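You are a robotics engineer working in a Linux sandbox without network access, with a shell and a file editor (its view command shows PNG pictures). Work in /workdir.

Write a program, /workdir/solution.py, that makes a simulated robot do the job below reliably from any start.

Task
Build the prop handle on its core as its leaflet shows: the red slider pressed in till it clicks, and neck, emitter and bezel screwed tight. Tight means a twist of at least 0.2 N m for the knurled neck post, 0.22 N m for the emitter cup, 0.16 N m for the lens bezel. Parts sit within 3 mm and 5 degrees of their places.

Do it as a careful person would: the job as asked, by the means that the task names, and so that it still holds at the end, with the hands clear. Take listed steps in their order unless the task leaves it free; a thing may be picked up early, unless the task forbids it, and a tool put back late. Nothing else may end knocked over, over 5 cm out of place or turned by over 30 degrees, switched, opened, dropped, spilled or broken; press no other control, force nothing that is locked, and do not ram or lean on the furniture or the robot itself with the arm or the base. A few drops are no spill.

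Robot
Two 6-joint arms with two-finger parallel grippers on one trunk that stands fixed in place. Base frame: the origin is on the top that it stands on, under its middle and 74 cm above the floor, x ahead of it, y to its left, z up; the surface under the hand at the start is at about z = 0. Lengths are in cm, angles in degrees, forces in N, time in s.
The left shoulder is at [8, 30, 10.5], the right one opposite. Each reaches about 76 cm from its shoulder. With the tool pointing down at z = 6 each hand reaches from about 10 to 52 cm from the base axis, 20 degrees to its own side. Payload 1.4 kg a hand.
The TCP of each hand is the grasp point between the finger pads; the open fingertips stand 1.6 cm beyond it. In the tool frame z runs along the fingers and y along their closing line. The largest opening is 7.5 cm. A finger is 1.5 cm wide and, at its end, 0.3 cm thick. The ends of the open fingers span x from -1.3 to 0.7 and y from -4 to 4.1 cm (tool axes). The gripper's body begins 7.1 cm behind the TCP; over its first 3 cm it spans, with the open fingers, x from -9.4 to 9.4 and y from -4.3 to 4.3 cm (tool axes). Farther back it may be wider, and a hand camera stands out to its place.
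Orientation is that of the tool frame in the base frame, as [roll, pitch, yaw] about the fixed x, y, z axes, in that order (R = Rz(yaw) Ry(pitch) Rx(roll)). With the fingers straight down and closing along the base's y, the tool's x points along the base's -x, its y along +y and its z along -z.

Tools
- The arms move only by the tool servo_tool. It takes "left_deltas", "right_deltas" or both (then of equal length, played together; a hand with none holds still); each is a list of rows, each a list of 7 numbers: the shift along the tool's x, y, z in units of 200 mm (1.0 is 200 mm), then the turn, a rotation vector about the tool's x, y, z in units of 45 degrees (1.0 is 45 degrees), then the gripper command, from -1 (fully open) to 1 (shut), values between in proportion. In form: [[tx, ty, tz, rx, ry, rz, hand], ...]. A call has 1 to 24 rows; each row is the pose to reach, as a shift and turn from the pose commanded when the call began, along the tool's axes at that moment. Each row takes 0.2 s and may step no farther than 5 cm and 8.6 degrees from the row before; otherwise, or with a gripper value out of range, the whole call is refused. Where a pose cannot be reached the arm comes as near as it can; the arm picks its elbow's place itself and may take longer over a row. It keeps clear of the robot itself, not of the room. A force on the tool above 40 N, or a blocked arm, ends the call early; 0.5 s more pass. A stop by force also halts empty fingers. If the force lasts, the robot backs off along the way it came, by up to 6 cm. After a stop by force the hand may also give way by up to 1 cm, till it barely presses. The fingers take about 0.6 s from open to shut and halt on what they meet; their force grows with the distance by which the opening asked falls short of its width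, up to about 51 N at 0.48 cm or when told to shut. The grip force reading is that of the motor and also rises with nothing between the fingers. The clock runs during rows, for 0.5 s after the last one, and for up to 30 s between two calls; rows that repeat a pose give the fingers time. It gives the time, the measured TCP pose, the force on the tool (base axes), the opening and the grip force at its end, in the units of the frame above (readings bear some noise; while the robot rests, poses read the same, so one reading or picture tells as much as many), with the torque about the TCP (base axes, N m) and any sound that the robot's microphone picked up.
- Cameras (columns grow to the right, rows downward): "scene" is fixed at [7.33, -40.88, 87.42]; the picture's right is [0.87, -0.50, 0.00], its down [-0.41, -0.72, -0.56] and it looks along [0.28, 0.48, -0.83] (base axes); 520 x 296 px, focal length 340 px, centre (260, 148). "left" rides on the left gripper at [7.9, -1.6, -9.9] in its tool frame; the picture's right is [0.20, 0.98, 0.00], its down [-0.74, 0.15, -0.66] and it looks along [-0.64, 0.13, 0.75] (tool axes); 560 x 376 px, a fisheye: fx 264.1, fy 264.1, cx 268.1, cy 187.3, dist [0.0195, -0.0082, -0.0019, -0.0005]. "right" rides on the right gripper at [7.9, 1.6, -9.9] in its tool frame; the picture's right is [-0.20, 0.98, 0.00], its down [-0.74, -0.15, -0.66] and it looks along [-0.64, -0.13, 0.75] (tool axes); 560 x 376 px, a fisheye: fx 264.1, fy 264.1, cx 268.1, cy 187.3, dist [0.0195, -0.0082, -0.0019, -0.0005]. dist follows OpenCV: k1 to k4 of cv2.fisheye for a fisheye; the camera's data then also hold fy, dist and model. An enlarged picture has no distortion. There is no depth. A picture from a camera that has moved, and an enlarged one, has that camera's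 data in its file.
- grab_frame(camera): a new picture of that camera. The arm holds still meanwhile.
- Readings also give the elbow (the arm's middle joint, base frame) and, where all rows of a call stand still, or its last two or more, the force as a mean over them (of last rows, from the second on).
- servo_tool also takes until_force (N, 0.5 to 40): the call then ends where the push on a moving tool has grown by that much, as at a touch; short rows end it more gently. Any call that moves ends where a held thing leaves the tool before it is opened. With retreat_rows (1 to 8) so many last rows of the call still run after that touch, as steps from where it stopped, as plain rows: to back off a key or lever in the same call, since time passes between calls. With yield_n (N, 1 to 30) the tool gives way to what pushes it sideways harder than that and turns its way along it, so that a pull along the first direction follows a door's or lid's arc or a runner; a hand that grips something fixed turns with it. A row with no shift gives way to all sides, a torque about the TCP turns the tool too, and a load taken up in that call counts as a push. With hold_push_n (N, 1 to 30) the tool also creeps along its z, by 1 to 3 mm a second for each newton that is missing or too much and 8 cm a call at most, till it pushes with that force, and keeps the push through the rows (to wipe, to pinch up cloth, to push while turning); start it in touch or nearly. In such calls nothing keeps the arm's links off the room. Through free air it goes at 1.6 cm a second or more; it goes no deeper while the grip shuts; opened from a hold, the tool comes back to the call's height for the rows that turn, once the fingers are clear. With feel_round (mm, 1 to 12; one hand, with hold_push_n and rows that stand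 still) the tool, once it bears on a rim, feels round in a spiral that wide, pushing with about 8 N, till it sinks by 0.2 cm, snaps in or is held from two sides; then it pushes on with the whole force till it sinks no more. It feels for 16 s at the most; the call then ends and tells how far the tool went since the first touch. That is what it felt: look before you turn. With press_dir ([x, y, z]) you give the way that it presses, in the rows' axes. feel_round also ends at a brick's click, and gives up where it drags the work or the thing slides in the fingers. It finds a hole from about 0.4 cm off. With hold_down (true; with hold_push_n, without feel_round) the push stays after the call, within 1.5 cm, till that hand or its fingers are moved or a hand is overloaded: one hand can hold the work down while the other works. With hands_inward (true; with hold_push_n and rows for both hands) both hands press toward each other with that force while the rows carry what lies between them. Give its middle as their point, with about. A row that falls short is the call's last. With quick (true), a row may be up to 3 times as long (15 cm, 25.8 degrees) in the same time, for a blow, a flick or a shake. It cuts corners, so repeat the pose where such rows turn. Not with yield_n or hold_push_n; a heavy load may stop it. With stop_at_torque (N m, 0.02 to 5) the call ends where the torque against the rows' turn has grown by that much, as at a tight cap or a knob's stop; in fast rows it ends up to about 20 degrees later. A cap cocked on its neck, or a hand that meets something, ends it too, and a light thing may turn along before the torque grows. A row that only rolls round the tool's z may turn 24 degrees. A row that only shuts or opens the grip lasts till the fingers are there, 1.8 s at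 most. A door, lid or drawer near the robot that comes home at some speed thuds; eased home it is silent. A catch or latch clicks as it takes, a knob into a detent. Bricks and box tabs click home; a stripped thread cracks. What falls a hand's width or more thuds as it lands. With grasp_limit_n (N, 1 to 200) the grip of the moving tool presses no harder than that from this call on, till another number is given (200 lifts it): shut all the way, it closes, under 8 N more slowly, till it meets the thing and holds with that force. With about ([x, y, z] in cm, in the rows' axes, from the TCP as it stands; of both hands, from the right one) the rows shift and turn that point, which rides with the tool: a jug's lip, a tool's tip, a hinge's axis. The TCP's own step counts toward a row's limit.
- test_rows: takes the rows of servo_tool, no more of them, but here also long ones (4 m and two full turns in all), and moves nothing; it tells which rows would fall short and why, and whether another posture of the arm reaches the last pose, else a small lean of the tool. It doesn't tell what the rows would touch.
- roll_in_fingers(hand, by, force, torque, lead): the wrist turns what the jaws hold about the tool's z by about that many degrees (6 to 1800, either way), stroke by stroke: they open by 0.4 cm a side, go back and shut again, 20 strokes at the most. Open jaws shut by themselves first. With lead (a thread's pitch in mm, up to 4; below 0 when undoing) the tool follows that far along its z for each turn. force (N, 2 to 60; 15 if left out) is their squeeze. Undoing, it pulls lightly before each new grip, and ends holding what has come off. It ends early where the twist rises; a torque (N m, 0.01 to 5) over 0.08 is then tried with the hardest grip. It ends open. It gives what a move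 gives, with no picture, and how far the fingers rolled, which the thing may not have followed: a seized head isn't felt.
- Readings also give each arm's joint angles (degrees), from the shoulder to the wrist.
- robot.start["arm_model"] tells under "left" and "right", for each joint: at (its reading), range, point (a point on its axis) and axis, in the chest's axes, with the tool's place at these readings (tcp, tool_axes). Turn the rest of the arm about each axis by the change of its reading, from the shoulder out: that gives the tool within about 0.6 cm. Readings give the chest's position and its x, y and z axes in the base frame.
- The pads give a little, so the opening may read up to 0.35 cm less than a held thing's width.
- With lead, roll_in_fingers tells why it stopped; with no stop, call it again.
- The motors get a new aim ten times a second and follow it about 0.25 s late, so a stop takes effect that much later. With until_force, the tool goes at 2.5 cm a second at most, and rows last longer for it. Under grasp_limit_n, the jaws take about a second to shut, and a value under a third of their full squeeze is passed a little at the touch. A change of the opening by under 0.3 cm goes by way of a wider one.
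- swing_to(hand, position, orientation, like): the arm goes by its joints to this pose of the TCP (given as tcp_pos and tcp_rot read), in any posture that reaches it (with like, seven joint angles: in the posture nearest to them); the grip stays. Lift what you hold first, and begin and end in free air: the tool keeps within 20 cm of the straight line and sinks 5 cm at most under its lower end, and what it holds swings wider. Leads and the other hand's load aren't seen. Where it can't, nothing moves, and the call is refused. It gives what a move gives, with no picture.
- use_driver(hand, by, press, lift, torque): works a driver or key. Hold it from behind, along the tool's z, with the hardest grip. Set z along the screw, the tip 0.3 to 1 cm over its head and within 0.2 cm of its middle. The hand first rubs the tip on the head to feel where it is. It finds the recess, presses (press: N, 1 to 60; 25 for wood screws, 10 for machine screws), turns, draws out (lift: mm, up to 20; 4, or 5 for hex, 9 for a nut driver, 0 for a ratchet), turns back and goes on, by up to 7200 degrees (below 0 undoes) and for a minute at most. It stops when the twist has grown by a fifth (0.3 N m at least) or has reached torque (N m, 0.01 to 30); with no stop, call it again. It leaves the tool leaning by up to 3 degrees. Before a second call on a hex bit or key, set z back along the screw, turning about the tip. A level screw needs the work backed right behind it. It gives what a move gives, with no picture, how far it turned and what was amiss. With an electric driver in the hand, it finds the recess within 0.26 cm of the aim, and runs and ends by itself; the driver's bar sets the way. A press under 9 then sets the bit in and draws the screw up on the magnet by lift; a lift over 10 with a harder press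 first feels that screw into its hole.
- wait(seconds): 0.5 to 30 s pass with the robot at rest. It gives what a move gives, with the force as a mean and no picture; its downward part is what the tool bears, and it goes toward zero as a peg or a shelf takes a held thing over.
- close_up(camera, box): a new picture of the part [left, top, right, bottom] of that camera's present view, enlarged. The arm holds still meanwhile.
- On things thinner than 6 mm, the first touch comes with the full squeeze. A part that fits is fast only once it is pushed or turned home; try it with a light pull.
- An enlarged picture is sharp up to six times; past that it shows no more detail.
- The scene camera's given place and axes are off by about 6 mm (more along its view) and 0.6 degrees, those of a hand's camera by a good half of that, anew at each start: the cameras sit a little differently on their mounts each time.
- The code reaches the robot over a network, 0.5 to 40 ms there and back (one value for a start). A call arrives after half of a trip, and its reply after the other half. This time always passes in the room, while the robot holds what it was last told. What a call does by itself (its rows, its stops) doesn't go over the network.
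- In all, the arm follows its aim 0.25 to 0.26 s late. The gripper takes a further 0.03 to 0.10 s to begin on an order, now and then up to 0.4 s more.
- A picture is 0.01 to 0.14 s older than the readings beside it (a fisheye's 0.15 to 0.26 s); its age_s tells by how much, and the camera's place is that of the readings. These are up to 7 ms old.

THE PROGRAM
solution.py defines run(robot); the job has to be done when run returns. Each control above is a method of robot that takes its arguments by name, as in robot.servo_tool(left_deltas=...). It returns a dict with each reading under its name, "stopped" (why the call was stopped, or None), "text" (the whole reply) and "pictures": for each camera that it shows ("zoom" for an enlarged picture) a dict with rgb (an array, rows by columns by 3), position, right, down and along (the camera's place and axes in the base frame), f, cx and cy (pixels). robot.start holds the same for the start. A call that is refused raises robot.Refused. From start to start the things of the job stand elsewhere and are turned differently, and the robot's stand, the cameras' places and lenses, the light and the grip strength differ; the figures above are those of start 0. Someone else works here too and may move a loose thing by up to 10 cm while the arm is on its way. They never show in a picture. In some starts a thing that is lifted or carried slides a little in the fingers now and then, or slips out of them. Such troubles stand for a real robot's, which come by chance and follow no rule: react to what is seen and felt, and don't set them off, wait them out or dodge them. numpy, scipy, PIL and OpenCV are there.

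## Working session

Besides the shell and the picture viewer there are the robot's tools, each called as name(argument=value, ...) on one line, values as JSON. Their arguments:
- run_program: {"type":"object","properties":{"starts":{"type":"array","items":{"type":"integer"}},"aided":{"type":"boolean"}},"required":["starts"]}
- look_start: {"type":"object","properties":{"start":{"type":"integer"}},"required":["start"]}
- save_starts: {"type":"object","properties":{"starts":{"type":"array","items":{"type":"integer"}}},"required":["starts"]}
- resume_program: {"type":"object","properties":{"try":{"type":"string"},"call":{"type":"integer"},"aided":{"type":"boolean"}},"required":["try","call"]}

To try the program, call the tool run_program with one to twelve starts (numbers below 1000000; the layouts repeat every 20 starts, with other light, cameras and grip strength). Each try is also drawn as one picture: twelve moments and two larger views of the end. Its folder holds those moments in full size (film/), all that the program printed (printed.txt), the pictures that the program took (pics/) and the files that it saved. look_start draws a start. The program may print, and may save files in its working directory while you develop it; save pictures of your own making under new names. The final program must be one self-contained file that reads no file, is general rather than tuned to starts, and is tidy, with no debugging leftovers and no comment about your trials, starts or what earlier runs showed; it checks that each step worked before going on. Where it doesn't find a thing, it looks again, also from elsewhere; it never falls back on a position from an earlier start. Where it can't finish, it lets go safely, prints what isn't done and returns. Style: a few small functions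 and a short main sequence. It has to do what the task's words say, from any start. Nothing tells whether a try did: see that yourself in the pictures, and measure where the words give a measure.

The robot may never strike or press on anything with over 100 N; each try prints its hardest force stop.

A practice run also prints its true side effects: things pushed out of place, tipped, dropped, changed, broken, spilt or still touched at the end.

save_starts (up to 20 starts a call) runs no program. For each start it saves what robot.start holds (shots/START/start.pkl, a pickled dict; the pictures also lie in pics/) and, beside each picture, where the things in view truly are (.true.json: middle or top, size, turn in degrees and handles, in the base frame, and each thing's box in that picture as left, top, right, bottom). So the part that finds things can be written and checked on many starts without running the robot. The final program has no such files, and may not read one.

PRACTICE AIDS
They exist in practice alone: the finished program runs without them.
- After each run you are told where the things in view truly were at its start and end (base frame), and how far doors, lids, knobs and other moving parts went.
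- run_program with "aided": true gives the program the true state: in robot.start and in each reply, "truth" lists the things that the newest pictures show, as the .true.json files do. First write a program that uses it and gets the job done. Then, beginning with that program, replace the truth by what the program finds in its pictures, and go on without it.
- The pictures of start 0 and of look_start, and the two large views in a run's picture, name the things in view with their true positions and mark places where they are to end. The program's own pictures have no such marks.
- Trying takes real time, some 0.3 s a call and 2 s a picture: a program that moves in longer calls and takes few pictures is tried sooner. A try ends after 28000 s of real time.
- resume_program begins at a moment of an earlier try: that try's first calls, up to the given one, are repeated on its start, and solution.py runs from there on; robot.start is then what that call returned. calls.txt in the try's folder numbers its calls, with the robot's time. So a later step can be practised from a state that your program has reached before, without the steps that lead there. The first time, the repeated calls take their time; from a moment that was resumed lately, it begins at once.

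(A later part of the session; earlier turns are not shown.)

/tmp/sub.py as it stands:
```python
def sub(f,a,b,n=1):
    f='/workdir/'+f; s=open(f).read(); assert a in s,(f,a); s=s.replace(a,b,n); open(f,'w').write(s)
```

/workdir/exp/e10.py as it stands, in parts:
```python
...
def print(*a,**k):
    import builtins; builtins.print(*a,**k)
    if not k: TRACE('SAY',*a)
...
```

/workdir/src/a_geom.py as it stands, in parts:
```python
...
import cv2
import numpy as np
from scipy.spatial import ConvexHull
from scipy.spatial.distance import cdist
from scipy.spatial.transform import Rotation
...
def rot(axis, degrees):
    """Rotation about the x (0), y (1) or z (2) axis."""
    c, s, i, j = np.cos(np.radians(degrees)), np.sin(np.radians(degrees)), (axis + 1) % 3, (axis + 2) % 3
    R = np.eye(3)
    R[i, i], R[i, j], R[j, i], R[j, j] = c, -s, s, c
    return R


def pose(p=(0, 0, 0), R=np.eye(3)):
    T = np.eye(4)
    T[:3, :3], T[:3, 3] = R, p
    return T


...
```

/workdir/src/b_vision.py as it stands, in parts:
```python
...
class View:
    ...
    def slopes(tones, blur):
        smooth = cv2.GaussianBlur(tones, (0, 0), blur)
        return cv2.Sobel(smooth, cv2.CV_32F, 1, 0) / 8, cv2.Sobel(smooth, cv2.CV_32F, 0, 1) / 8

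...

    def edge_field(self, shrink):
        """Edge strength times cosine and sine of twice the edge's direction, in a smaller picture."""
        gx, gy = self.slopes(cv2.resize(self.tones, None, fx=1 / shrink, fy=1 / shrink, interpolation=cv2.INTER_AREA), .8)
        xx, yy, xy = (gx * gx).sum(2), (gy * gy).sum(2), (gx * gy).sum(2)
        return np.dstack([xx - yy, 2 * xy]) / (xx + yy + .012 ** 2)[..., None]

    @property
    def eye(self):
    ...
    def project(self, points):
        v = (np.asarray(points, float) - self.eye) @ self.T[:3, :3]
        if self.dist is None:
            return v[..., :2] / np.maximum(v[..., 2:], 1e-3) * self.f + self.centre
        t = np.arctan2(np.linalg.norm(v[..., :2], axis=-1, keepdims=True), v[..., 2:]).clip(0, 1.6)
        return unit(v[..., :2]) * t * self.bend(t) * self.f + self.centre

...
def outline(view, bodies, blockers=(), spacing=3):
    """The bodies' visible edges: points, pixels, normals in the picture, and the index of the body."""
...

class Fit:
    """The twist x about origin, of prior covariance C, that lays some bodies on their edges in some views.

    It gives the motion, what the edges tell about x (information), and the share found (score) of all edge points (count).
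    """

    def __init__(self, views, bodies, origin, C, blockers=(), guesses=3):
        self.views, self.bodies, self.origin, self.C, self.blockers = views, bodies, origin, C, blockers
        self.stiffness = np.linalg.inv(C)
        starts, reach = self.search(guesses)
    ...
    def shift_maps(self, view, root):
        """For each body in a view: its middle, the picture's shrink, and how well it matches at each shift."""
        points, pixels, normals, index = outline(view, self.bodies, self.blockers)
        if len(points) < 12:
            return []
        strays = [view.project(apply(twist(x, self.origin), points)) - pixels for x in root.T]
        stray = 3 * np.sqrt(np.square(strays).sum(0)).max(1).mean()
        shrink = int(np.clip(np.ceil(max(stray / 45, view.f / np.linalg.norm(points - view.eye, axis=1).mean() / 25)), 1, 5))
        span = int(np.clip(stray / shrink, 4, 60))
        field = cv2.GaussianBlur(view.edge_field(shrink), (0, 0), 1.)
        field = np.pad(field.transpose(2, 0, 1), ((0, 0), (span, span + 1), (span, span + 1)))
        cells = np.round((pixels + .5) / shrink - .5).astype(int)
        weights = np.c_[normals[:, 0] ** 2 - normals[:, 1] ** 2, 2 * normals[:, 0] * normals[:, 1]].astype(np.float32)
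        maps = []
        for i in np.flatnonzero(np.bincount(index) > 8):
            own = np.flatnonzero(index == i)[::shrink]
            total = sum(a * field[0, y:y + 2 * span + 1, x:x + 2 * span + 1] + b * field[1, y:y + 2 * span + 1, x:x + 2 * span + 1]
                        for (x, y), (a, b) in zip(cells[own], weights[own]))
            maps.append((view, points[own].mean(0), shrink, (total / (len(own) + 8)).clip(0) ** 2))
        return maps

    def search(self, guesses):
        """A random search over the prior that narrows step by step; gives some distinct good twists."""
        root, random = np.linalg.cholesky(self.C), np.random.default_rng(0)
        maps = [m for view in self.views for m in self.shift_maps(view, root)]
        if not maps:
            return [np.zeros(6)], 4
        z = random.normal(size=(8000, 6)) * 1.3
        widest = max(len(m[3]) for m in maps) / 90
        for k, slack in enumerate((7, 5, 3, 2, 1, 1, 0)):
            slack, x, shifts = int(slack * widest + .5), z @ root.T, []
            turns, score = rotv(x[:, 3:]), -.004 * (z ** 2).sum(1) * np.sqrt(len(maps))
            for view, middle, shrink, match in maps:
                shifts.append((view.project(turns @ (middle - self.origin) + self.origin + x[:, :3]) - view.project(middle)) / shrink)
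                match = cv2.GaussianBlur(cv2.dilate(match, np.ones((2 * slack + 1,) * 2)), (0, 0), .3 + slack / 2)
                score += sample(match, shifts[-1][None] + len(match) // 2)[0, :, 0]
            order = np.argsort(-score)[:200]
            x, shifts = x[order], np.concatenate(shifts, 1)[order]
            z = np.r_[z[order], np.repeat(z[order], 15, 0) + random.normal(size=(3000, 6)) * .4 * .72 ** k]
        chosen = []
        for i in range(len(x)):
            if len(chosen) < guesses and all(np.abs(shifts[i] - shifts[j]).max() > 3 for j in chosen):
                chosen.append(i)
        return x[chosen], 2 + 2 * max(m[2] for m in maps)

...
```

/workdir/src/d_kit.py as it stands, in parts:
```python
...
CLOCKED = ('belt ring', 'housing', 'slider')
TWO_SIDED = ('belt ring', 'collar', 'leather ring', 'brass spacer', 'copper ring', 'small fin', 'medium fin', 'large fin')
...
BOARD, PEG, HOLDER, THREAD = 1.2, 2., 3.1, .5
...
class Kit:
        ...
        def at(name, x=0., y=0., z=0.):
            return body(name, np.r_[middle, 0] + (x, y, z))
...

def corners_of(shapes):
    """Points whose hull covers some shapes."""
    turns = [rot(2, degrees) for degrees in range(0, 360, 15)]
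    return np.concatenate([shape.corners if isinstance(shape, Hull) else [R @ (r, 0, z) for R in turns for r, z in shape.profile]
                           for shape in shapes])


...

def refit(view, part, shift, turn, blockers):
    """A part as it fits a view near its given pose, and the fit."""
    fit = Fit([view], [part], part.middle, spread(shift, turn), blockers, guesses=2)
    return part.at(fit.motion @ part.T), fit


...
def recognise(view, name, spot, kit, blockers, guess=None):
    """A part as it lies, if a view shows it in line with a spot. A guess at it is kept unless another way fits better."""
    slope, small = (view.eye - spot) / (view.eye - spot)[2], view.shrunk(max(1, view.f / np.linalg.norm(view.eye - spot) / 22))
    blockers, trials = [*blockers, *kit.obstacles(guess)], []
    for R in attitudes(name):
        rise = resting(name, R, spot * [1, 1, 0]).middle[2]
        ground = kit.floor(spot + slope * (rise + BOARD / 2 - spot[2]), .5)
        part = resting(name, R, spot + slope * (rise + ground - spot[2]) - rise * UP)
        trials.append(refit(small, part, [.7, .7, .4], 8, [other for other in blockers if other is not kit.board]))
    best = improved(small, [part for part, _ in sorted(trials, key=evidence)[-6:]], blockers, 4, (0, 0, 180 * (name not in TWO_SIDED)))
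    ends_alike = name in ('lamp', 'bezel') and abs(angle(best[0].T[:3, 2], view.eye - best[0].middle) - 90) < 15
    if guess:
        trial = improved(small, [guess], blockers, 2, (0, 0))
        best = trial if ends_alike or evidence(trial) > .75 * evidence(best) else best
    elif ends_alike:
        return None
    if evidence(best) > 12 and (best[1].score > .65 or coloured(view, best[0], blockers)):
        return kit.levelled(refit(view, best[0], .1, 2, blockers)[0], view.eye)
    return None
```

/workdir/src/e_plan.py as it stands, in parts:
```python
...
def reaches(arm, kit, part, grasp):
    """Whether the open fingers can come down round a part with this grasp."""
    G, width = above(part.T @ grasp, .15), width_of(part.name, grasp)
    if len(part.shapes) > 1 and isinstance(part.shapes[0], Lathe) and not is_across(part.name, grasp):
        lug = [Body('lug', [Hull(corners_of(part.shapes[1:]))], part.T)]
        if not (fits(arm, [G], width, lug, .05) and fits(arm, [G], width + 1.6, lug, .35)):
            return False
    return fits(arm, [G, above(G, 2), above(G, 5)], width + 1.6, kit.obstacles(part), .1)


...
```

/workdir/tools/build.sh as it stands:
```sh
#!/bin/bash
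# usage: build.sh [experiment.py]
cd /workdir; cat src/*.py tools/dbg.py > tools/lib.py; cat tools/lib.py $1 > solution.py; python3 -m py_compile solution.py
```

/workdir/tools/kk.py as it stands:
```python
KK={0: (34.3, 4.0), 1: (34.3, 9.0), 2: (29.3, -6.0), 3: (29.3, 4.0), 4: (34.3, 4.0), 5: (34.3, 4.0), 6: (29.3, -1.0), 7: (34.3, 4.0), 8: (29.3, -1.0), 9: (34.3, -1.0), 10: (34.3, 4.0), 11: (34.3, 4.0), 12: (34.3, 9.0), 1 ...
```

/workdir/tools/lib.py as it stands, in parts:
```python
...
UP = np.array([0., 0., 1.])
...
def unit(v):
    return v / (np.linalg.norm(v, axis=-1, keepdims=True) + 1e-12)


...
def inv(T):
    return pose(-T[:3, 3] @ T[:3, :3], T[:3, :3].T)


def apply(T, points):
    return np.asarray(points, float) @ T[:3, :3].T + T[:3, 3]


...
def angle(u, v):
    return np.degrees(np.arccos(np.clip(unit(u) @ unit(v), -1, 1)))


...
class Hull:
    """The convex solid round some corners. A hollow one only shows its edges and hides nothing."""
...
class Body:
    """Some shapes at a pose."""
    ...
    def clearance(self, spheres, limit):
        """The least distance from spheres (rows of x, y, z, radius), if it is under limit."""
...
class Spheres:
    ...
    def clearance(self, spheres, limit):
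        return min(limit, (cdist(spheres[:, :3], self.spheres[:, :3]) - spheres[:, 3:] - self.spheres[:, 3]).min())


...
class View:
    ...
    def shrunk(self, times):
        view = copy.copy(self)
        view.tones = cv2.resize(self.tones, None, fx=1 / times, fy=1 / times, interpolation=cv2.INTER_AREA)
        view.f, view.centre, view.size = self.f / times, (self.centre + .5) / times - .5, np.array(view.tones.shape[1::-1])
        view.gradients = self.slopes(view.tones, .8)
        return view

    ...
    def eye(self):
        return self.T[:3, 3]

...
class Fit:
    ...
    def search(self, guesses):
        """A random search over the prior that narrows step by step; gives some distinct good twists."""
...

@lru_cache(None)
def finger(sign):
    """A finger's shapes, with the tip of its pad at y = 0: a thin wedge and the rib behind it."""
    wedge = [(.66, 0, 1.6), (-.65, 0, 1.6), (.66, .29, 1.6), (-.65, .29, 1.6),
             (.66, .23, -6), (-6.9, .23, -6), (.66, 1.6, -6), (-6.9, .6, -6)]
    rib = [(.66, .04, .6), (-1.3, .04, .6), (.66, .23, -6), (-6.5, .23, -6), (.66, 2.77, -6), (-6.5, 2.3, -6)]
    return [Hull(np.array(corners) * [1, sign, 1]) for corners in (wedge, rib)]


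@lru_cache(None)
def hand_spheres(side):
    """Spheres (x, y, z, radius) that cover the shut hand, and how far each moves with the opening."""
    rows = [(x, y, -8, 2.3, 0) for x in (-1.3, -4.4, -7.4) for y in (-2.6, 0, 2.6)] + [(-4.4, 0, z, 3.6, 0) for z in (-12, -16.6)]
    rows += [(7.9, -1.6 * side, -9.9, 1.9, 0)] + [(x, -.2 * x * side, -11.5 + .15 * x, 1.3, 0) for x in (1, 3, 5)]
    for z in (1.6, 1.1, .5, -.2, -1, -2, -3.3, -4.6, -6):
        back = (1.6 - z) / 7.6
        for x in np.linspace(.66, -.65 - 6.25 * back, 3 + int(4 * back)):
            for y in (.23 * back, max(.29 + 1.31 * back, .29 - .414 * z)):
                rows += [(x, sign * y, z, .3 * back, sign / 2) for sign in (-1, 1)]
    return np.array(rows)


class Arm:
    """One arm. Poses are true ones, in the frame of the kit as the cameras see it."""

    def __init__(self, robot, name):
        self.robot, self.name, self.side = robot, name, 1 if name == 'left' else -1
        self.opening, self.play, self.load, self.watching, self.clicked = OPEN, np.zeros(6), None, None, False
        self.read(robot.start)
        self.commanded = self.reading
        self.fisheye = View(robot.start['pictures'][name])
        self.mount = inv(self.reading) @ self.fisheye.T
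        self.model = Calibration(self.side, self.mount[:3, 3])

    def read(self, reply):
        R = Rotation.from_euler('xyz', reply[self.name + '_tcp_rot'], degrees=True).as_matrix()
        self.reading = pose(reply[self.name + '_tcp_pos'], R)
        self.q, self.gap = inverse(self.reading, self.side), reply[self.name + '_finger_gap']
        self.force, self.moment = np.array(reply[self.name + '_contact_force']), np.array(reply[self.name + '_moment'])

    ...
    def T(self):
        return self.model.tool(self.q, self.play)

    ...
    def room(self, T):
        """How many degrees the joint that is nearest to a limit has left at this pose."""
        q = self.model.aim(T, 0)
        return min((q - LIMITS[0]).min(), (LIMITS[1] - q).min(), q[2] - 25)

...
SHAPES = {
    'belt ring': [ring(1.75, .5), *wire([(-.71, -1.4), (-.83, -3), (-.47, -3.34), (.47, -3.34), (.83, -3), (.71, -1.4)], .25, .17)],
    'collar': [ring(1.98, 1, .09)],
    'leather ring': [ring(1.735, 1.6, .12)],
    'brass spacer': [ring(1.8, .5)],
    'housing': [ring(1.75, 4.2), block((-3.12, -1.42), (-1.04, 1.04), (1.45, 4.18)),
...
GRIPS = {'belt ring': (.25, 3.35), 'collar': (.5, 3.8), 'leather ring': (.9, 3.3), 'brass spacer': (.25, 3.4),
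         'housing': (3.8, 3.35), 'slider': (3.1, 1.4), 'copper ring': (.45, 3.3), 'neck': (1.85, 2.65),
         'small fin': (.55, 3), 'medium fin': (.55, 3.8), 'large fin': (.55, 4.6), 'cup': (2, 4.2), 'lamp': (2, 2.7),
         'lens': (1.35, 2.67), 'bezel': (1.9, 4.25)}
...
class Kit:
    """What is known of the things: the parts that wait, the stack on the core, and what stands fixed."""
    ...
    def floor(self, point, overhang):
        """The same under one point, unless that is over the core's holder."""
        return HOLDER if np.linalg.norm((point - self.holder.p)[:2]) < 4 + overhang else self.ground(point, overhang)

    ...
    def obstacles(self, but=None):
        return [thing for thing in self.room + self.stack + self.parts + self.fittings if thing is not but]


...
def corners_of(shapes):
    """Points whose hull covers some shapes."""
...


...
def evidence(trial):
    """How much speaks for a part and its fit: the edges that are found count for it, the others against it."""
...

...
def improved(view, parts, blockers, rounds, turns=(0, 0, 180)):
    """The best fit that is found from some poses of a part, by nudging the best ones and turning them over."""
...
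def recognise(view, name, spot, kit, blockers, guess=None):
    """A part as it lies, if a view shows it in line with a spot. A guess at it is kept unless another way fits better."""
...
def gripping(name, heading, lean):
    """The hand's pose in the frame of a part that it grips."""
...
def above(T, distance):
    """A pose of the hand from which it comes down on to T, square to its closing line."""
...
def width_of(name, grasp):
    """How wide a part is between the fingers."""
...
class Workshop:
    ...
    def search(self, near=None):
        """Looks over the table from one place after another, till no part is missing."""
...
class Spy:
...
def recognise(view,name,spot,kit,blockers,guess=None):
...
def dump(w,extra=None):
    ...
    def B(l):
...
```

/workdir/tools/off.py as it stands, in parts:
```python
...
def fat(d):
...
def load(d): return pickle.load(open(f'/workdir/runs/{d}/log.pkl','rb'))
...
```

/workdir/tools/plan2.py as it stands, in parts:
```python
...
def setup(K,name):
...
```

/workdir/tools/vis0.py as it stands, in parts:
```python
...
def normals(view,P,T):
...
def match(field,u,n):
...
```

View /workdir/v/a.png

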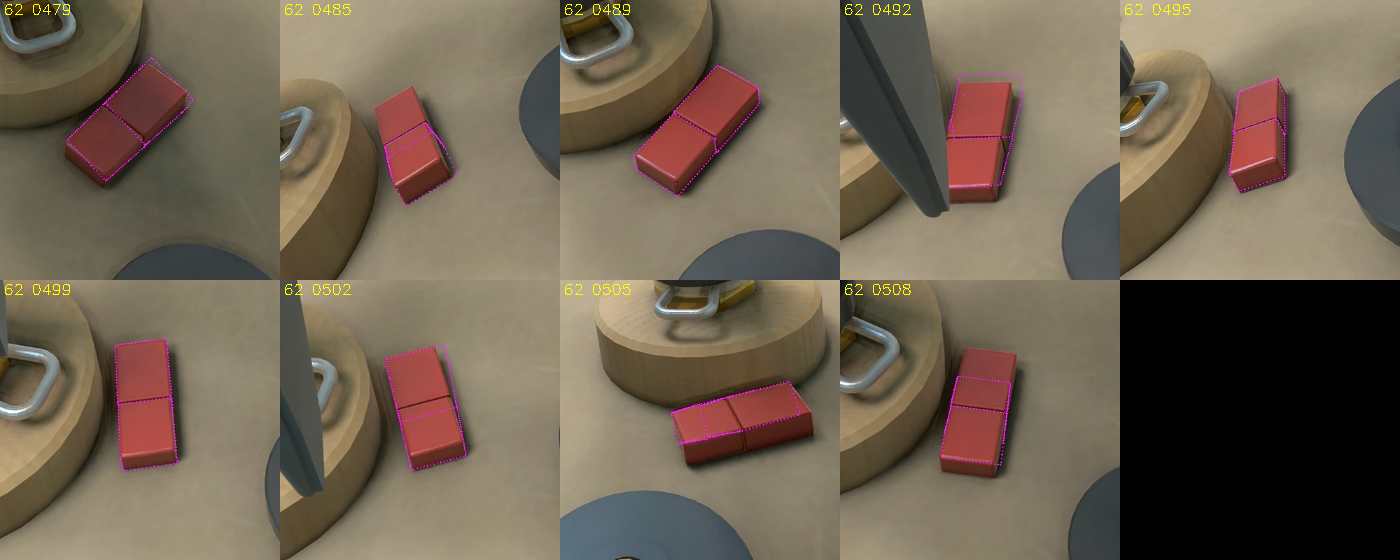

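```bash
cd /workdir; for r in 027_start22 028_start35 032_start49; do echo $r; n=$(grep -n "left the tool" runs/$r/trace.txt | head -1 | cut -d: -f1); head -$n runs/$r/trace.txt | grep -e MOUNT -e PICK | tail -2; grep -B2 -A1 "left the tool" runs/$r/trace.txt | grep -v ' fit '| cut -c1-330; done; for r in runs/019_start0 runs/019_start13; do grep -B2 thud $r/trace.txt | cut -c1-220; done; for r in runs/02[4-9]* runs/03[0-3]*; do echo -n "${r#runs/}:$(grep -c PICK $r/trace.txt) "; done
```

```text
027_start22
[225] servo_tool l 3  t 372.6 p [20.87, 20.42, 4.41] F [0.1, 0.5, -1.2] M [-0.02, 0.01, -0.03] gap 3.33 53.6 |  
[226] servo_tool l 2  t 373.5 p [20.93, 20.44, 8.43] F [0.6, 1.0, -1.9] M [-0.05, -0.07, 0.0] gap 3.33 53.0 |  
[227] servo_tool l 24  t 377.1 p [24.62, 9.75, 16.26] F [0.5, -1.4, 0.8] M [0.02, -0.01, -0.02] gap 0.01 38.1 | stopped in row 13 (left hand): the held thing left the tool; the commanded pose is now the measured one stopped in row 13 (left hand): the held thing left the tool; the commanded pose is now the measured one
[227] TROUBLE brass spacer the left arm was stopped on its way
028_start35
[243] servo_tool l 3  t 462.1 p [33.68, 22.77, 5.24] F [0.3, -0.1, -0.6] M [-0.03, 0.01, 0.02] gap 3.23 60.2 |  
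[244] servo_tool l 3  t 463.2 p [33.64, 22.89, 9.22] F [-1.5, -0.9, -0.6] M [-0.03, -0.05, 0.01] gap 3.23 59.8 |  
[245] servo_tool l 24  t 465.6 p [35.55, 19.07, 15.28] F [1.2, -0.5, 0.2] M [-0.04, 0.05, 0.05] gap 0.01 42.9 | stopped in row 8 (left hand): the held thing left the tool; the commanded pose is now the measured one stopped in row 8 (left hand): the held thing left the tool; the commanded pose is now the measured one
[245] TROUBLE leather ring the left arm was stopped on its way
032_start49
[911] PICK lens left [16.99  3.33  1.02] tilt 0 heading -90 slant 40 lean 40
[1001] PICK lens left [13.92 -3.36  1.02] tilt 0 heading -79 slant 40 lean 40
[1009] servo_tool l 4  t 1783.2 p [13.37, -3.51, 4.98] F [0.3, 0.0, 0.0] M [-0.02, 0.02, -0.01] gap 2.52 55.8 |  
[1010] servo_tool l 2  t 1784.2 p [13.5, -3.55, 9.0] F [-0.5, 0.2, -1.4] M [-0.05, -0.01, 0.0] gap 2.52 55.8 |  
[1011] servo_tool l 24  t 1787.7 p [20.03, -6.78, 17.95] F [0.5, -0.1, 0.4] M [0.01, 0.02, -0.02] gap 0.01 38.2 | stopped in row 11 (left hand): the held thing left the tool; the commanded pose is now the measured one heard: thud stopped in row 11 (left hand): the held thing left the tool; the commanded pose is now the measured 
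[1011] SAY Mishap: the left arm was stopped on its way: stopped in row 11 (left hand): the held thing left the tool; the commanded pose is now the measured one.
[1012] servo_tool l 1  t 1788.6 p [20.01, -6.83, 18.0] F [0.8, 0.2, 0.5] M [0.0, 0.01, -0.04] gap 1.2 0.0 |  
[53] LOWER belt ring True [-0.   -0.03 14.59] [np.float64(14.629999999999999)]
[54] servo_tool l 17 {'until_force': 10} t 115.7 p [33.83, 4.13, 18.69] F [-1.7, 1.3, -0.7] M [-0.04, -0.04, 0.0] gap 3.39 51.1 | stopped in row 5 (left hand): the force on the tool changed by as much as was asked; the c
[55] servo_tool l 1  t 116.9 p [33.84, 4.14, 18.68] F [0.2, 0.5, 0.6] M [-0.03, 0.02, 0.0] gap 4.58 0.1 |  heard: thud
--
[108] LOWER leather ring True [ 0.05 -0.05 13.15] [np.float64(13.129999999999999)]
[109] servo_tool l 18 {'until_force': 10} t 192.2 p [33.71, 4.11, 19.59] F [-1.7, 2.2, 0.4] M [0.05, -0.02, 0.0] gap 3.24 50.9 | stopped in row 5 (left hand): the force on the tool changed by as much as was asked; the co
[110] servo_tool l 1  t 193.1 p [33.73, 4.09, 19.5] F [-1.1, 1.1, -0.6] M [0.0, 0.02, 0.04] gap 4.45 0.0 |  heard: thud
--
[135] LOWER brass spacer True [-0.    0.   11.51] [np.float64(11.53)]
[136] servo_tool l 16 {'until_force': 10} t 229.2 p [33.7, 3.88, 18.84] F [-0.9, 0.9, -0.8] M [0.01, 0.0, -0.02] gap 3.32 50.6 | stopped in row 5 (left hand): the force on the tool changed by as much as was asked; the co
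[137] servo_tool l 1  t 230.1 p [33.79, 3.94, 18.79] F [-0.6, -0.6, -0.1] M [0.06, 0.01, 0.01] gap 4.53 0.1 |  heard: thud
[90] LOWER collar True [ 0.03 -0.01 14.1 ] [np.float64(14.129999999999999)]
[91] servo_tool l 17 {'until_force': 10} t 161.6 p [33.28, 13.48, 19.43] F [-0.2, 0.3, -1.4] M [0.0, -0.01, 0.0] gap 3.7 60.2 | stopped in row 5 (left hand): the force on the tool changed by as much as was asked; the com
[92] servo_tool l 1  t 162.5 p [33.27, 13.52, 19.47] F [0.4, -0.5, -0.1] M [-0.01, 0.01, 0.01] gap 4.91 0.1 |  heard: thud
024_start20:0 024_start21:0 024_start22:0 024_start23:0 024_start25:0 024_start26:0 024_start28:0 024_start29:0 024_start31:0 024_start32:0 024_start33:0 024_start34:0 026_start22:0 026_start23:0 026_start29:0 026_start33:0 027_start20:0 027_start22:0 027_start33:0 028_start20:0 028_start21:0 028_start23:0 028_start24:0 028_start25:0 028_start26:0 028_start27:0 028_start28:0 028_start30:0 028_start31:0 028_start32:0 028_start35:0 029_start20:0 030_start28:0 031_start44:25 031_start46:22 031_start49:23 031_start53:31 032_start40:23 032_start44:20 032_start49:29 032_start53:21 033_start60:21 033_start61:18 033_start62:17 033_start63:12 
```

```bash
cd /workdir; export OMP_NUM_THREADS=1 OPENBLAS_NUM_THREADS=1; tools/build.sh exp/e10.py; cat > /tmp/s7.py <<'E'
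import sys,re; sys.path.insert(0,'/workdir/tools')
from plan2 import *
from collections import Counter
d=pickle.load(open('/workdir/runs/033_start63/rec/0384.pkl','rb')); view=fat(d['view']); w=setup(d['K'],'housing'); kit=w.kit
p=recognise(view,'housing',d['spot'],kit,[]); print(p.T.round(2)); pickle.dump(p.T,open('/tmp/h63.pkl','wb'))
for heading in range(-180,180,9):
    out=[]
    for lean in range(-180,180,15):
        G=p.T@gripping('housing',heading,lean); tips = apply(G, list(product((-.66, .66), np.array([-.5, .5]) * (GRIPS['housing'][1] + 2.2), [1.6])))
        lift, slant = max(0, *(kit.floor(tip, .2) - tip[2] for tip in tips)), angle(G[:3, 2], -UP)
        if lift < .65 and abs(G[2, 1]) < .4 and slant < 62:
            g=inv(p.T)@above(G,lift); width=width_of('housing',g); G=above(p.T@g,.15); lug = [Body('lug', [Hull(corners_of(p.shapes[1:]))], p.T)]
            a=w.arms[0]
            out.append((lean,round(a.room(G)),round(a.clearance(G,width,lug),2),round(a.clearance(G,width+1.6,lug),2),round(a.clearance(G,width+1.6,kit.obstacles()),2)))
    if out: print(heading,round(G[2,1],2),*out[::2])
E
python3 /tmp/s7.py | sed 's/np.float64//g'; python3 - <<'E'
import glob,re,collections
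S=collections.defaultdict(list)
for f in glob.glob('/workdir/runs/03[123]*/trace.txt'):
    L=open(f).read().split('\n')
    for i,l in enumerate(L):
        m=re.match(r'\[(\d+)\] SEAT ([a-z ]+?) -?\d',l)
        if m:
            sc=[float(re.search(r's=([\d.]+)',k).group(1)) for k in L[max(0,i-130):i] if k.startswith(f'[{m.group(1)}] fit') and m.group(2) in k]
            if sc: S[m.group(2)].append(max(sc))
for k,v in S.items(): print(k,sorted(v)[:12],'median',sorted(v)[len(v)//2])
E
sed -n '/^\[456\] SAY/,/^\[458\] SEAT/p' runs/033_start60/trace.txt | cut -c1-150;  sed -n '/^\[276\] DOWN/,/^\[284\] SAY/p' runs/033_start60/trace.txt | grep "fit.*brass"| cut -c1-150
```

```text
[[ 0.65  0.14 -0.75 30.43]
 [ 0.73  0.16  0.66 25.63]
 [ 0.22 -0.98 -0.    2.94]
 [ 0.    0.    0.    1.  ]]
-99 0.37 (-135, 2, (-0.85), (-0.64), (-0.4)) (-105, 28, (-0.81), (-0.63), (0.08)) (-75, 30, (-0.69), (-0.61), (-0.34)) (-45, 10, (-0.57), (-0.63), (0.14))
-90 0.22 (-150, -11, (-0.02), (0.77), (-2.85)) (-120, 14, (-0.02), (0.78), (-0.05)) (-90, 38, (-0.01), (0.78), (-0.17)) (-60, 23, (-0.12), (-0.12), (-0.12)) (-30, 6, (-1.5), (-1.5), (-1.81))
-81 0.06 (-150, -12, (-0.68), (-0.63), (-2.43)) (-120, 11, (-0.75), (-0.67), (-0.07)) (-90, 34, (-0.59), (-0.62), (-0.18)) (-60, 29, (-0.57), (-0.63), (-0.08)) (-30, 12, (-0.54), (-0.66), (-1.46))
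-72 -0.09 (-150, -13, (-0.84), (-0.53), (-2.51)) (-120, 8, (-0.67), (-0.65), (-0.17)) (-90, 29, (-0.56), (-0.61), (-0.23)) (-60, 34, (-0.54), (-0.55), (-0.08)) (-30, 17, (-0.49), (-0.49), (-1.21))
-63 -0.25 (-150, -15, (-0.84), (-0.57), (-2.86)) (-120, 5, (-0.61), (-0.46), (-0.35)) (-90, 24, (-0.46), (-0.23), (-0.27)) (-60, 39, (-0.4), (-0.17), (-0.1)) (-30, 22, (-0.49), (-0.49), (-0.93))
-54 -0.4 (-135, -9, (-0.32), (-0.02), (-1.54)) (-105, 9, (-0.29), (0.01), (-0.33)) (-75, 26, (-0.16), (0.13), (-0.36)) (-45, 36, (-0.27), (-0.03), (-0.26))
81 -0.37 (45, 1, (-3.43), (-3.43), (-3.43)) (75, -18, (-0.68), (-0.63), (-0.4)) (105, -48, (-0.84), (-0.65), (0.08)) (135, -57, (-0.82), (-0.66), (0.12))
90 -0.22 (30, 1, (-1.64), (-1.64), (-2.83)) (60, 0, (-1.17), (-1.17), (-1.17)) (90, -29, (-0.01), (0.78), (-0.17)) (120, -50, (-0.02), (0.78), (-0.06)) (150, -60, (-0.02), (0.77), (-1.13))
99 -0.06 (30, 7, (-0.54), (-0.66), (-2.44)) (60, 4, (-0.56), (-0.63), (-0.07)) (90, -20, (-0.59), (-0.62), (-0.18)) (120, -39, (-0.65), (-0.65), (-0.22)) (150, -54, (-0.77), (-0.67), (-1.25))
108 0.09 (30, 11, (-0.5), (-0.5), (-2.52)) (60, 7, (-0.54), (-0.54), (-0.14)) (90, -14, (-0.56), (-0.61), (-0.22)) (120, -30, (-0.64), (-0.58), (-0.26)) (150, -45, (-0.68), (-0.64), (-1.5))
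117 0.25 (30, 15, (-0.5), (-0.5), (-2.87)) (60, 9, (-0.4), (-0.17), (-0.19)) (90, -8, (-0.46), (-0.23), (-0.27)) (120, -23, (-0.61), (-0.46), (-0.35)) (150, -36, (-0.5), (-0.3), (-1.71))
126 0.4 (45, 20, (-0.28), (-0.02), (-0.28)) (75, 4, (-0.15), (0.12), (-0.35)) (105, -9, (-0.29), (0.01), (-0.3)) (135, -21, (-0.33), (-0.03), (-0.42))
belt ring [0.6, 0.67, 0.7, 0.74, 0.77, 0.77, 0.78, 0.78, 0.78, 0.79, 0.79, 0.79] median 0.78
collar [0.58, 0.63, 0.64, 0.64, 0.65, 0.65, 0.65, 0.66, 0.66, 0.66, 0.66, 0.67] median 0.65
leather ring [0.37, 0.37, 0.38, 0.39, 0.41, 0.42, 0.42, 0.42, 0.44, 0.47, 0.48, 0.49] median 0.54
brass spacer [0.36, 0.65, 0.66, 0.66, 0.67, 0.67, 0.67, 0.67, 0.67, 0.68, 0.68, 0.68] median 0.72
housing [0.62, 0.62, 0.64, 0.68, 0.7, 0.7, 0.71, 0.71, 0.72] median 0.7
slider [0.45, 0.61, 0.63, 0.64, 0.73, 0.79, 0.81, 0.82] median 0.73
copper ring [0.62, 0.65, 0.68, 0.7, 0.7, 0.71, 0.71, 0.74] median 0.7
neck [0.54, 0.54, 0.56, 0.59, 0.6, 0.61, 0.61, 0.67] median 0.6
small fin [0.6, 0.6, 0.61, 0.65, 0.66, 0.68, 0.68, 0.69] median 0.66
medium fin [0.58, 0.6, 0.63, 0.64, 0.64, 0.66, 0.66, 0.66] median 0.64
large fin [0.6, 0.61, 0.64, 0.64, 0.65, 0.65, 0.66, 0.66] median 0.65
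cup [0.4, 0.42, 0.43, 0.46, 0.49, 0.61, 0.61, 0.63] median 0.49
lamp [0.38, 0.52, 0.57, 0.6, 0.62, 0.69, 0.77] median 0.6
lens [0.66, 0.68, 0.69, 0.7, 0.71, 0.73] median 0.7
bezel [0.52, 0.7, 0.73] median 0.7
[456] SAY Mishap: the brass spacer is not where it was.
[457] fit 317 5 bodies s=0.43 x=[ 0.03 -0.04  0.03] [-0.01  0.14 -0.  ] cpu 0.3
[457] fit 318 brass spacer s=0.34 x=[-0.    0.03 -0.51] [ 0.29 -0.14 -0.02] cpu 0.1
[458] fit 319 5 bodies s=0.57 x=[0.01 0.01 0.02] [ 0.04  0.   -0.02] cpu 0.5
[458] fit 320 brass spacer s=0.36 x=[-0.01  0.   -0.09] [ 0.   -0.01  0.  ] cpu 0.1
[458] SEAT brass spacer -0.0 ([26.5, 15.0, 2.3], -90.0, 0)
[279] fit 220 brass spacer s=0.40 x=[-0.05 -0.   -0.55] [-0.88 -0.19  0.13] cpu 0.1
[280] fit 222 brass spacer s=0.68 x=[-0.05 -0.06 -0.56] [-0.04  0.16  0.  ] cpu 0.1
[282] fit 224 brass spacer s=0.35 x=[-0.02 -0.   -0.5 ] [ 0.57  0.11 -0.06] cpu 0.1
[284] fit 226 brass spacer s=0.50 x=[-0.05 -0.03 -0.56] [ 0.5  -0.63 -0.1 ] cpu 0.1
```

```bash
cd /workdir; export OMP_NUM_THREADS=1 OPENBLAS_NUM_THREADS=1; cat > tools/recset.py <<'E'
import sys; sys.path.insert(0,'/workdir/tools')
from off import *
def get(r,n):
    d=pickle.load(open(f'/workdir/runs/{r}/rec/{n:04d}.pkl','rb')); view=fat(d['view']); kit=Kit(d['K']); B=lambda l:[Body(n,SHAPES[n],T) for n,T in l]
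    kit.parts,kit.stack=B(d['parts']),B(d['stack'])
    blockers=[Body(n,finger(s),T) for (n,T),s in zip(d['blockers'],[-1,1]*9) if n=='finger']
    return view,d['name'],d['spot'],kit,blockers
S=lambda t:f'{t[0].tilt:.0f}/{t[1].score:.2f}/{t[1].count}/{evidence(t):.0f}'
def small_of(view,spot): return view.shrunk(max(1,view.f/np.linalg.norm(spot-view.eye)/22))
SETS=[('033_start62',499,(479,485,489,492,495,499,502,505,508)),('033_start61',372,(369,372,376,379,383,384,389)),('033_start61',405,(399,402,405,408)),('033_start63',384,(384,387,390,397,403))]
E
cat > /tmp/s8.py <<'E'
import sys; sys.path.insert(0,'/workdir/tools')
from recset import *
G={}
for r,g,ns in SETS:
    good=recognise(*get(r,g))
    for n in ns:
        view,name,spot,kit,blockers=get(r,n); small=small_of(view,spot)
        t=improved(small,[good],blockers+kit.obstacles(),2,(0,0)); G[r,n]=t[0].T
        print(r,n,S(t),t[0].middle,'spot off',(np.linalg.norm(np.cross(unit(spot-view.eye),t[0].middle-view.eye))).round(1),flush=True)
pickle.dump(G,open('/tmp/good.pkl','wb'))
E
python3 /tmp/s8.py
```

```text
033_start62 479 92/0.74/85/26 [ 30.86 -10.64   1.51] spot off 0.1
033_start62 485 91/0.86/99/41 [ 30.86 -10.57   1.52] spot off 1.0
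033_start62 489 92/0.76/93/30 [ 30.79 -10.58   1.52] spot off 0.1
033_start62 492 92/0.72/70/19 [ 30.84 -10.55   1.52] spot off 0.4
033_start62 495 90/0.75/70/22 [ 30.88 -10.51   1.48] spot off 0.7
033_start62 499 93/0.83/91/36 [ 30.85 -10.55   1.48] spot off 0.0
033_start62 502 91/0.83/95/37 [ 30.89 -10.57   1.51] spot off 0.1
033_start62 505 90/0.75/100/31 [ 30.8  -10.51   1.52] spot off 1.8
033_start62 508 92/0.81/74/27 [ 30.83 -10.6    1.47] spot off 0.1
033_start61 369 68/0.80/376/137 [35.26 25.12  3.65] spot off 1.2
033_start61 372 68/0.79/404/140 [35.16 25.07  3.57] spot off 0.5
033_start61 376 68/0.78/373/126 [35.25 25.04  3.44] spot off 1.2
033_start61 379 68/0.77/407/136 [35.15 25.11  3.58] spot off 0.0
033_start61 383 68/0.72/359/101 [35.17 25.11  3.57] spot off 1.2
033_start61 384 66/0.74/375/113 [35.19 25.11  3.57] spot off 2.3
033_start61 389 68/0.72/313/88 [35.11 25.11  3.61] spot off 1.2
033_start61 399 90/0.77/379/123 [35.98 24.11  2.85] spot off 0.4
033_start61 402 90/0.72/220/61 [35.92 24.1   2.8 ] spot off 0.4
033_start61 405 90/0.75/363/114 [35.88 24.09  2.94] spot off 1.5
033_start61 408 90/0.72/360/102 [35.93 24.06  2.93] spot off 0.0
033_start63 384 90/0.73/387/113 [28.88 27.01  2.9 ] spot off 0.7
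033_start63 387 90/0.77/380/124 [28.87 26.98  2.91] spot off 0.8
033_start63 390 90/0.79/386/136 [28.84 27.04  2.93] spot off 1.0
033_start63 397 90/0.70/419/110 [28.84 26.98  2.96] spot off 0.7
033_start63 403 90/0.76/363/115 [28.87 26.98  2.88] spot off 0.7
```

```bash
cd /workdir; export OMP_NUM_THREADS=1 OPENBLAS_NUM_THREADS=1; cp -r src /tmp/src_bak5; cat > /tmp/e1.py <<'E'
import sys; sys.path.insert(0,'/tmp')
from sub import sub
sub('src/b_vision.py','''    def edge_field(self, shrink):
        """Edge strength times cosine and sine of twice the edge's direction, in a smaller picture."""
        gx, gy = self.slopes(cv2.resize(self.tones, None, fx=1 / shrink, fy=1 / shrink, interpolation=cv2.INTER_AREA), .8)
        xx, yy, xy = (gx * gx).sum(2), (gy * gy).sum(2), (gx * gy).sum(2)
        return np.dstack([xx - yy, 2 * xy]) / (xx + yy + .012 ** 2)[..., None]

''','')
sub('src/b_vision.py','''class Fit:
''','''class Matcher:
    """Slides outlines over the edges of a view that is shrunk so many times, by up to span of its pixels."""

    def __init__(self, view, shrink, span):
        gx, gy = view.shrunk(shrink).gradients
        xx, yy, xy = (gx * gx).sum(2), (gy * gy).sum(2), (gx * gy).sum(2)
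        field = cv2.GaussianBlur(np.dstack([xx - yy, 2 * xy]) / (xx + yy + .012 ** 2)[..., None], (0, 0), 1.)
        field = np.pad(field.transpose(2, 0, 1), ((0, 0), (span, span + 1), (span, span + 1)))
        self.shrink, self.windows = shrink, sliding_window_view(field, (2, 2 * span + 1, 2 * span + 1))[0]

    def match(self, pixels, normals):
        """How well the edges agree with an outline, at each shift."""
        x, y = np.round((pixels + .5) / self.shrink - .5).astype(int).T
        weights = np.c_[normals[:, 0] ** 2 - normals[:, 1] ** 2, 2 * normals[:, 0] * normals[:, 1]].astype(np.float32)
        return np.tensordot(weights, self.windows[y, x]) / (len(x) + 8)


class Fit:
''')
s=open('src/b_vision.py').read()
a=s.index("        span = int(np.clip(stray / shrink, 4, 60))"); b=s.index("    def search(self, guesses):")
s=s[:a]+'''        matcher = Matcher(view, shrink, int(np.clip(stray / shrink, 4, 60)))
        owns = [np.flatnonzero(index == i)[::shrink] for i in np.flatnonzero(np.bincount(index) > 8)]
        return [(view, points[own].mean(0), shrink, matcher.match(pixels[own], normals[own]).clip(0) ** 2) for own in owns]

'''+s[b:]
open('src/b_vision.py','w').write(s)
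sub('src/a_geom.py',"import numpy as np\n","import numpy as np\nfrom numpy.lib.stride_tricks import sliding_window_view\n")
s=open('src/d_kit.py').read()
s=s[:s.index('def corners_of(')]+'''@lru_cache(None)
def corners_of(name, first=0):
    """Points whose hull covers a part's shapes, from the first on."""
    turns = [rot(2, degrees) for degrees in range(0, 360, 15)]
    return np.concatenate([shape.corners if isinstance(shape, Hull) else [R @ (r, 0, z) for R in turns for r, z in shape.profile]
                           for shape in SHAPES[name][first:]])


def resting(name, R, place):
    """A part that is turned by R and stands with its middle over a place."""
    corners = corners_of(name) @ R.T
    return Body(name, SHAPES[name], pose(place - [*(corners.min(0) + corners.max(0))[:2] / 2, corners[:, 2].min()], R))


def attitudes(name):
    """Ways in which a part may lie, some 15 degrees apart."""
    for tilt in range(0, 91 if name in TWO_SIDED else 181, 15):
        yaws = np.linspace(0, 360, max(1, round(24 * np.sin(np.radians(tilt)))), endpoint=False)
        for yaw, spin in product(yaws, range(0, 180 if name == 'slider' else 360, 15 if name in CLOCKED else 360)):
            yield rot(2, yaw) @ rot(1, tilt) @ rot(2, spin)


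def candidates(view, name, spot, kit, scale):
    """The poses of a part, resting about in line with a spot, whose outlines match a view best."""
    matcher, slope, found = Matcher(view, scale / 9, 20), (view.eye - spot) / (view.eye - spot)[2], []
    for R in attitudes(name):
        rise = np.ptp(corners_of(name) @ R[2]) / 2
        ground = kit.floor(spot + slope * (rise + BOARD / 2 - spot[2]), .5)
        middle = spot + slope * (rise + ground - spot[2])
        part = resting(name, R, middle - rise * UP)
        match = matcher.match(*outline(view, [part], spacing=scale / 4)[1:3])
        shift = np.array(np.unravel_index(match.argmax(), match.shape)[::-1]) - 20
        ray = view.ray(view.project(middle) + shift * matcher.shrink)
        found.append((match.max(), part.at(pose(view.eye + ray * (middle - view.eye)[2] / ray[2] - middle) @ part.T)))
    return [part for _, part in sorted(found, key=lambda candidate: -candidate[0])[:40]]


'''+s[s.index('def refit('):]
a=s.index("    slope, small = (view.eye - spot)"); b=s.index("    ends_alike =")
s=s[:a]+'''    scale, blockers = view.f / np.linalg.norm(view.eye - spot), [*blockers, *kit.obstacles(guess)]
    small = view.shrunk(max(1, scale / 22))
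    best = improved(small, candidates(view, name, spot, kit, scale), blockers, 4, (0, 0, 180 * (name not in TWO_SIDED)))
'''+s[b:]
open('src/d_kit.py','w').write(s)
sub('src/e_plan.py',"Hull(corners_of(part.shapes[1:]))","Hull(corners_of(part.name, 1))")
E
python3 /tmp/e1.py; tools/build.sh exp/e10.py; cat > /tmp/s9.py <<'E'
import sys; sys.path.insert(0,'/workdir/tools')
from recset import *
G=pickle.load(open('/tmp/good.pkl','rb'))
def same(p,T):
    q=p.at(T); 
    if np.linalg.norm(p.middle-q.middle)>.8: return False
    D=inv(p.T)@T
    if p.name=='slider': return abs(D[2,2])>.97 and abs(D[0,0])>.95
    if p.name=='housing': return np.trace(D[:3,:3])>2.9
    return D[2,2]>.97
for r,n in list(G)[int(sys.argv[1])::2]:
    view,name,spot,kit,blockers=get(r,n); t=time.time(); scale=view.f/np.linalg.norm(view.eye-spot)
    c=candidates(view,name,spot,kit,scale); t1=time.time()-t; small=small_of(view,spot)
    b=improved(small,c,blockers+kit.obstacles(),4)
    print(r,n,name,'ranks',[i for i,p in enumerate(c) if same(p,G[r,n])][:3],S(b),same(b[0],G[r,n]),round(t1),round(time.time()-t),flush=True)
E
(python3 /tmp/s9.py 0 > /tmp/o0 &  python3 /tmp/s9.py 1 > /tmp/o1; wait); sort /tmp/o0 /tmp/o1
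```

```text
033_start61 369 housing ranks [14, 24, 35] 68/0.82/371/140 True 19 30
033_start61 372 housing ranks [0, 1, 7] 68/0.81/383/142 True 19 31
033_start61 376 housing ranks [] 110/0.61/290/50 False 20 32
033_start61 379 housing ranks [0, 2, 6] 68/0.79/408/142 True 18 30
033_start61 383 housing ranks [25] 68/0.72/358/101 True 19 31
033_start61 384 housing ranks [6] 68/0.74/373/110 True 20 31
033_start61 389 housing ranks [30] 68/0.72/311/87 True 19 29
033_start61 399 housing ranks [0, 14] 90/0.77/413/136 True 20 31
033_start61 402 housing ranks [9] 91/0.74/244/72 True 20 31
033_start61 405 housing ranks [27, 29] 90/0.76/363/115 True 17 28
033_start61 408 housing ranks [32] 90/0.73/361/104 True 18 28
033_start62 479 slider ranks [27] 90/0.75/104/32 True 6 15
033_start62 485 slider ranks [33] 86/0.80/107/38 False 7 16
033_start62 489 slider ranks [] 27/0.67/118/34 False 8 16
033_start62 492 slider ranks [] 25/0.80/70/29 False 7 15
033_start62 495 slider ranks [11, 27, 28] 90/0.70/98/26 True 7 15
033_start62 499 slider ranks [] 29/0.79/110/45 False 7 16
033_start62 502 slider ranks [21, 36] 91/0.85/111/46 True 7 17
033_start62 505 slider ranks [] 121/0.70/128/33 False 7 17
033_start62 508 slider ranks [] 101/0.77/105/35 True 7 16
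033_start63 384 housing ranks [2, 4] 90/0.74/395/118 True 20 32
033_start63 387 housing ranks [0, 4, 35] 90/0.77/391/130 True 16 26
033_start63 390 housing ranks [0, 10] 90/0.79/394/138 True 15 24
033_start63 397 housing ranks [33] 90/0.71/429/114 True 16 24
033_start63 403 housing ranks [21, 35] 90/0.76/356/114 True 14 22
```

```bash
cd /workdir; export OMP_NUM_THREADS=1 OPENBLAS_NUM_THREADS=1; cat > /tmp/e1.py <<'E'
import sys; sys.path.insert(0,'/tmp')
from sub import sub
sub('src/d_kit.py','''    """Ways in which a part may lie, some 15 degrees apart."""
    for tilt in range(0, 91 if name in TWO_SIDED else 181, 15):
        yaws = np.linspace(0, 360, max(1, round(24 * np.sin(np.radians(tilt)))), endpoint=False)
        for yaw, spin in product(yaws, range(0, 180 if name == 'slider' else 360, 15 if name in CLOCKED else 360)):
            yield rot(2, yaw) @ rot(1, tilt) @ rot(2, spin)
''','''    """Ways in which a part may lie, some 15 degrees apart; the slider lies on one of its faces."""
    if name == 'slider':
        return [rot(2, yaw) @ R for yaw in range(0, 360, 6) for R in (np.eye(3), rot(0, 90), rot(1, 90))]
    return [rot(2, yaw) @ rot(1, tilt) @ rot(2, spin) for tilt in range(0, 91 if name in TWO_SIDED else 181, 15)
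            for yaw in np.linspace(0, 360, max(1, round(24 * np.sin(np.radians(tilt)))), endpoint=False)
            for spin in range(0, 360, 15 if name in CLOCKED else 360)]
''')
sub('src/d_kit.py','''        match = matcher.match(*outline(view, [part], spacing=scale / 4)[1:3])
''','''        _, pixels, normals, _ = outline(view, [part], spacing=scale / 6)
        distinct = np.unique(pixels * 4 // scale @ (1, 999), return_index=True)[1]
        match = (matcher.match(pixels[distinct], normals[distinct]) - CH) * (len(distinct) + 8)
''')
E
python3 /tmp/e1.py; sed -i 's/^G=pickle/lib.CH=float(sys.argv[2])\nG=pickle/' /tmp/s9.py; sed -i 's/^    b=improved.*/    print(n,name[0],[i for i,p in enumerate(c) if same(p,G[r,n])][:1],end=" ",flush=True); continue/; s/list(G)\[int(sys.argv\[1\])::2\]/list(G)[:20]/' /tmp/s9.py;  tools/build.sh exp/e10.py; (python3 /tmp/s9.py 0 .15 > /tmp/o0 &  python3 /tmp/s9.py 1 .35 > /tmp/o1; wait); cat /tmp/o0; echo; cat /tmp/o1
```

```text
479 s [0] 485 s [0] 489 s [0] 492 s [0] 495 s [0] 499 s [0] 502 s [0] 505 s [] 508 s [0] 369 h [4] 372 h [0] 376 h [11] 379 h [0] 383 h [2] 384 h [0] 389 h [0] 399 h [0] 402 h [0] 405 h [1] 408 h [0] 
479 s [0] 485 s [0] 489 s [0] 492 s [0] 495 s [0] 499 s [0] 502 s [0] 505 s [] 508 s [0] 369 h [11] 372 h [0] 376 h [15] 379 h [0] 383 h [12] 384 h [0] 389 h [0] 399 h [0] 402 h [0] 405 h [5] 408 h [3] 
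```

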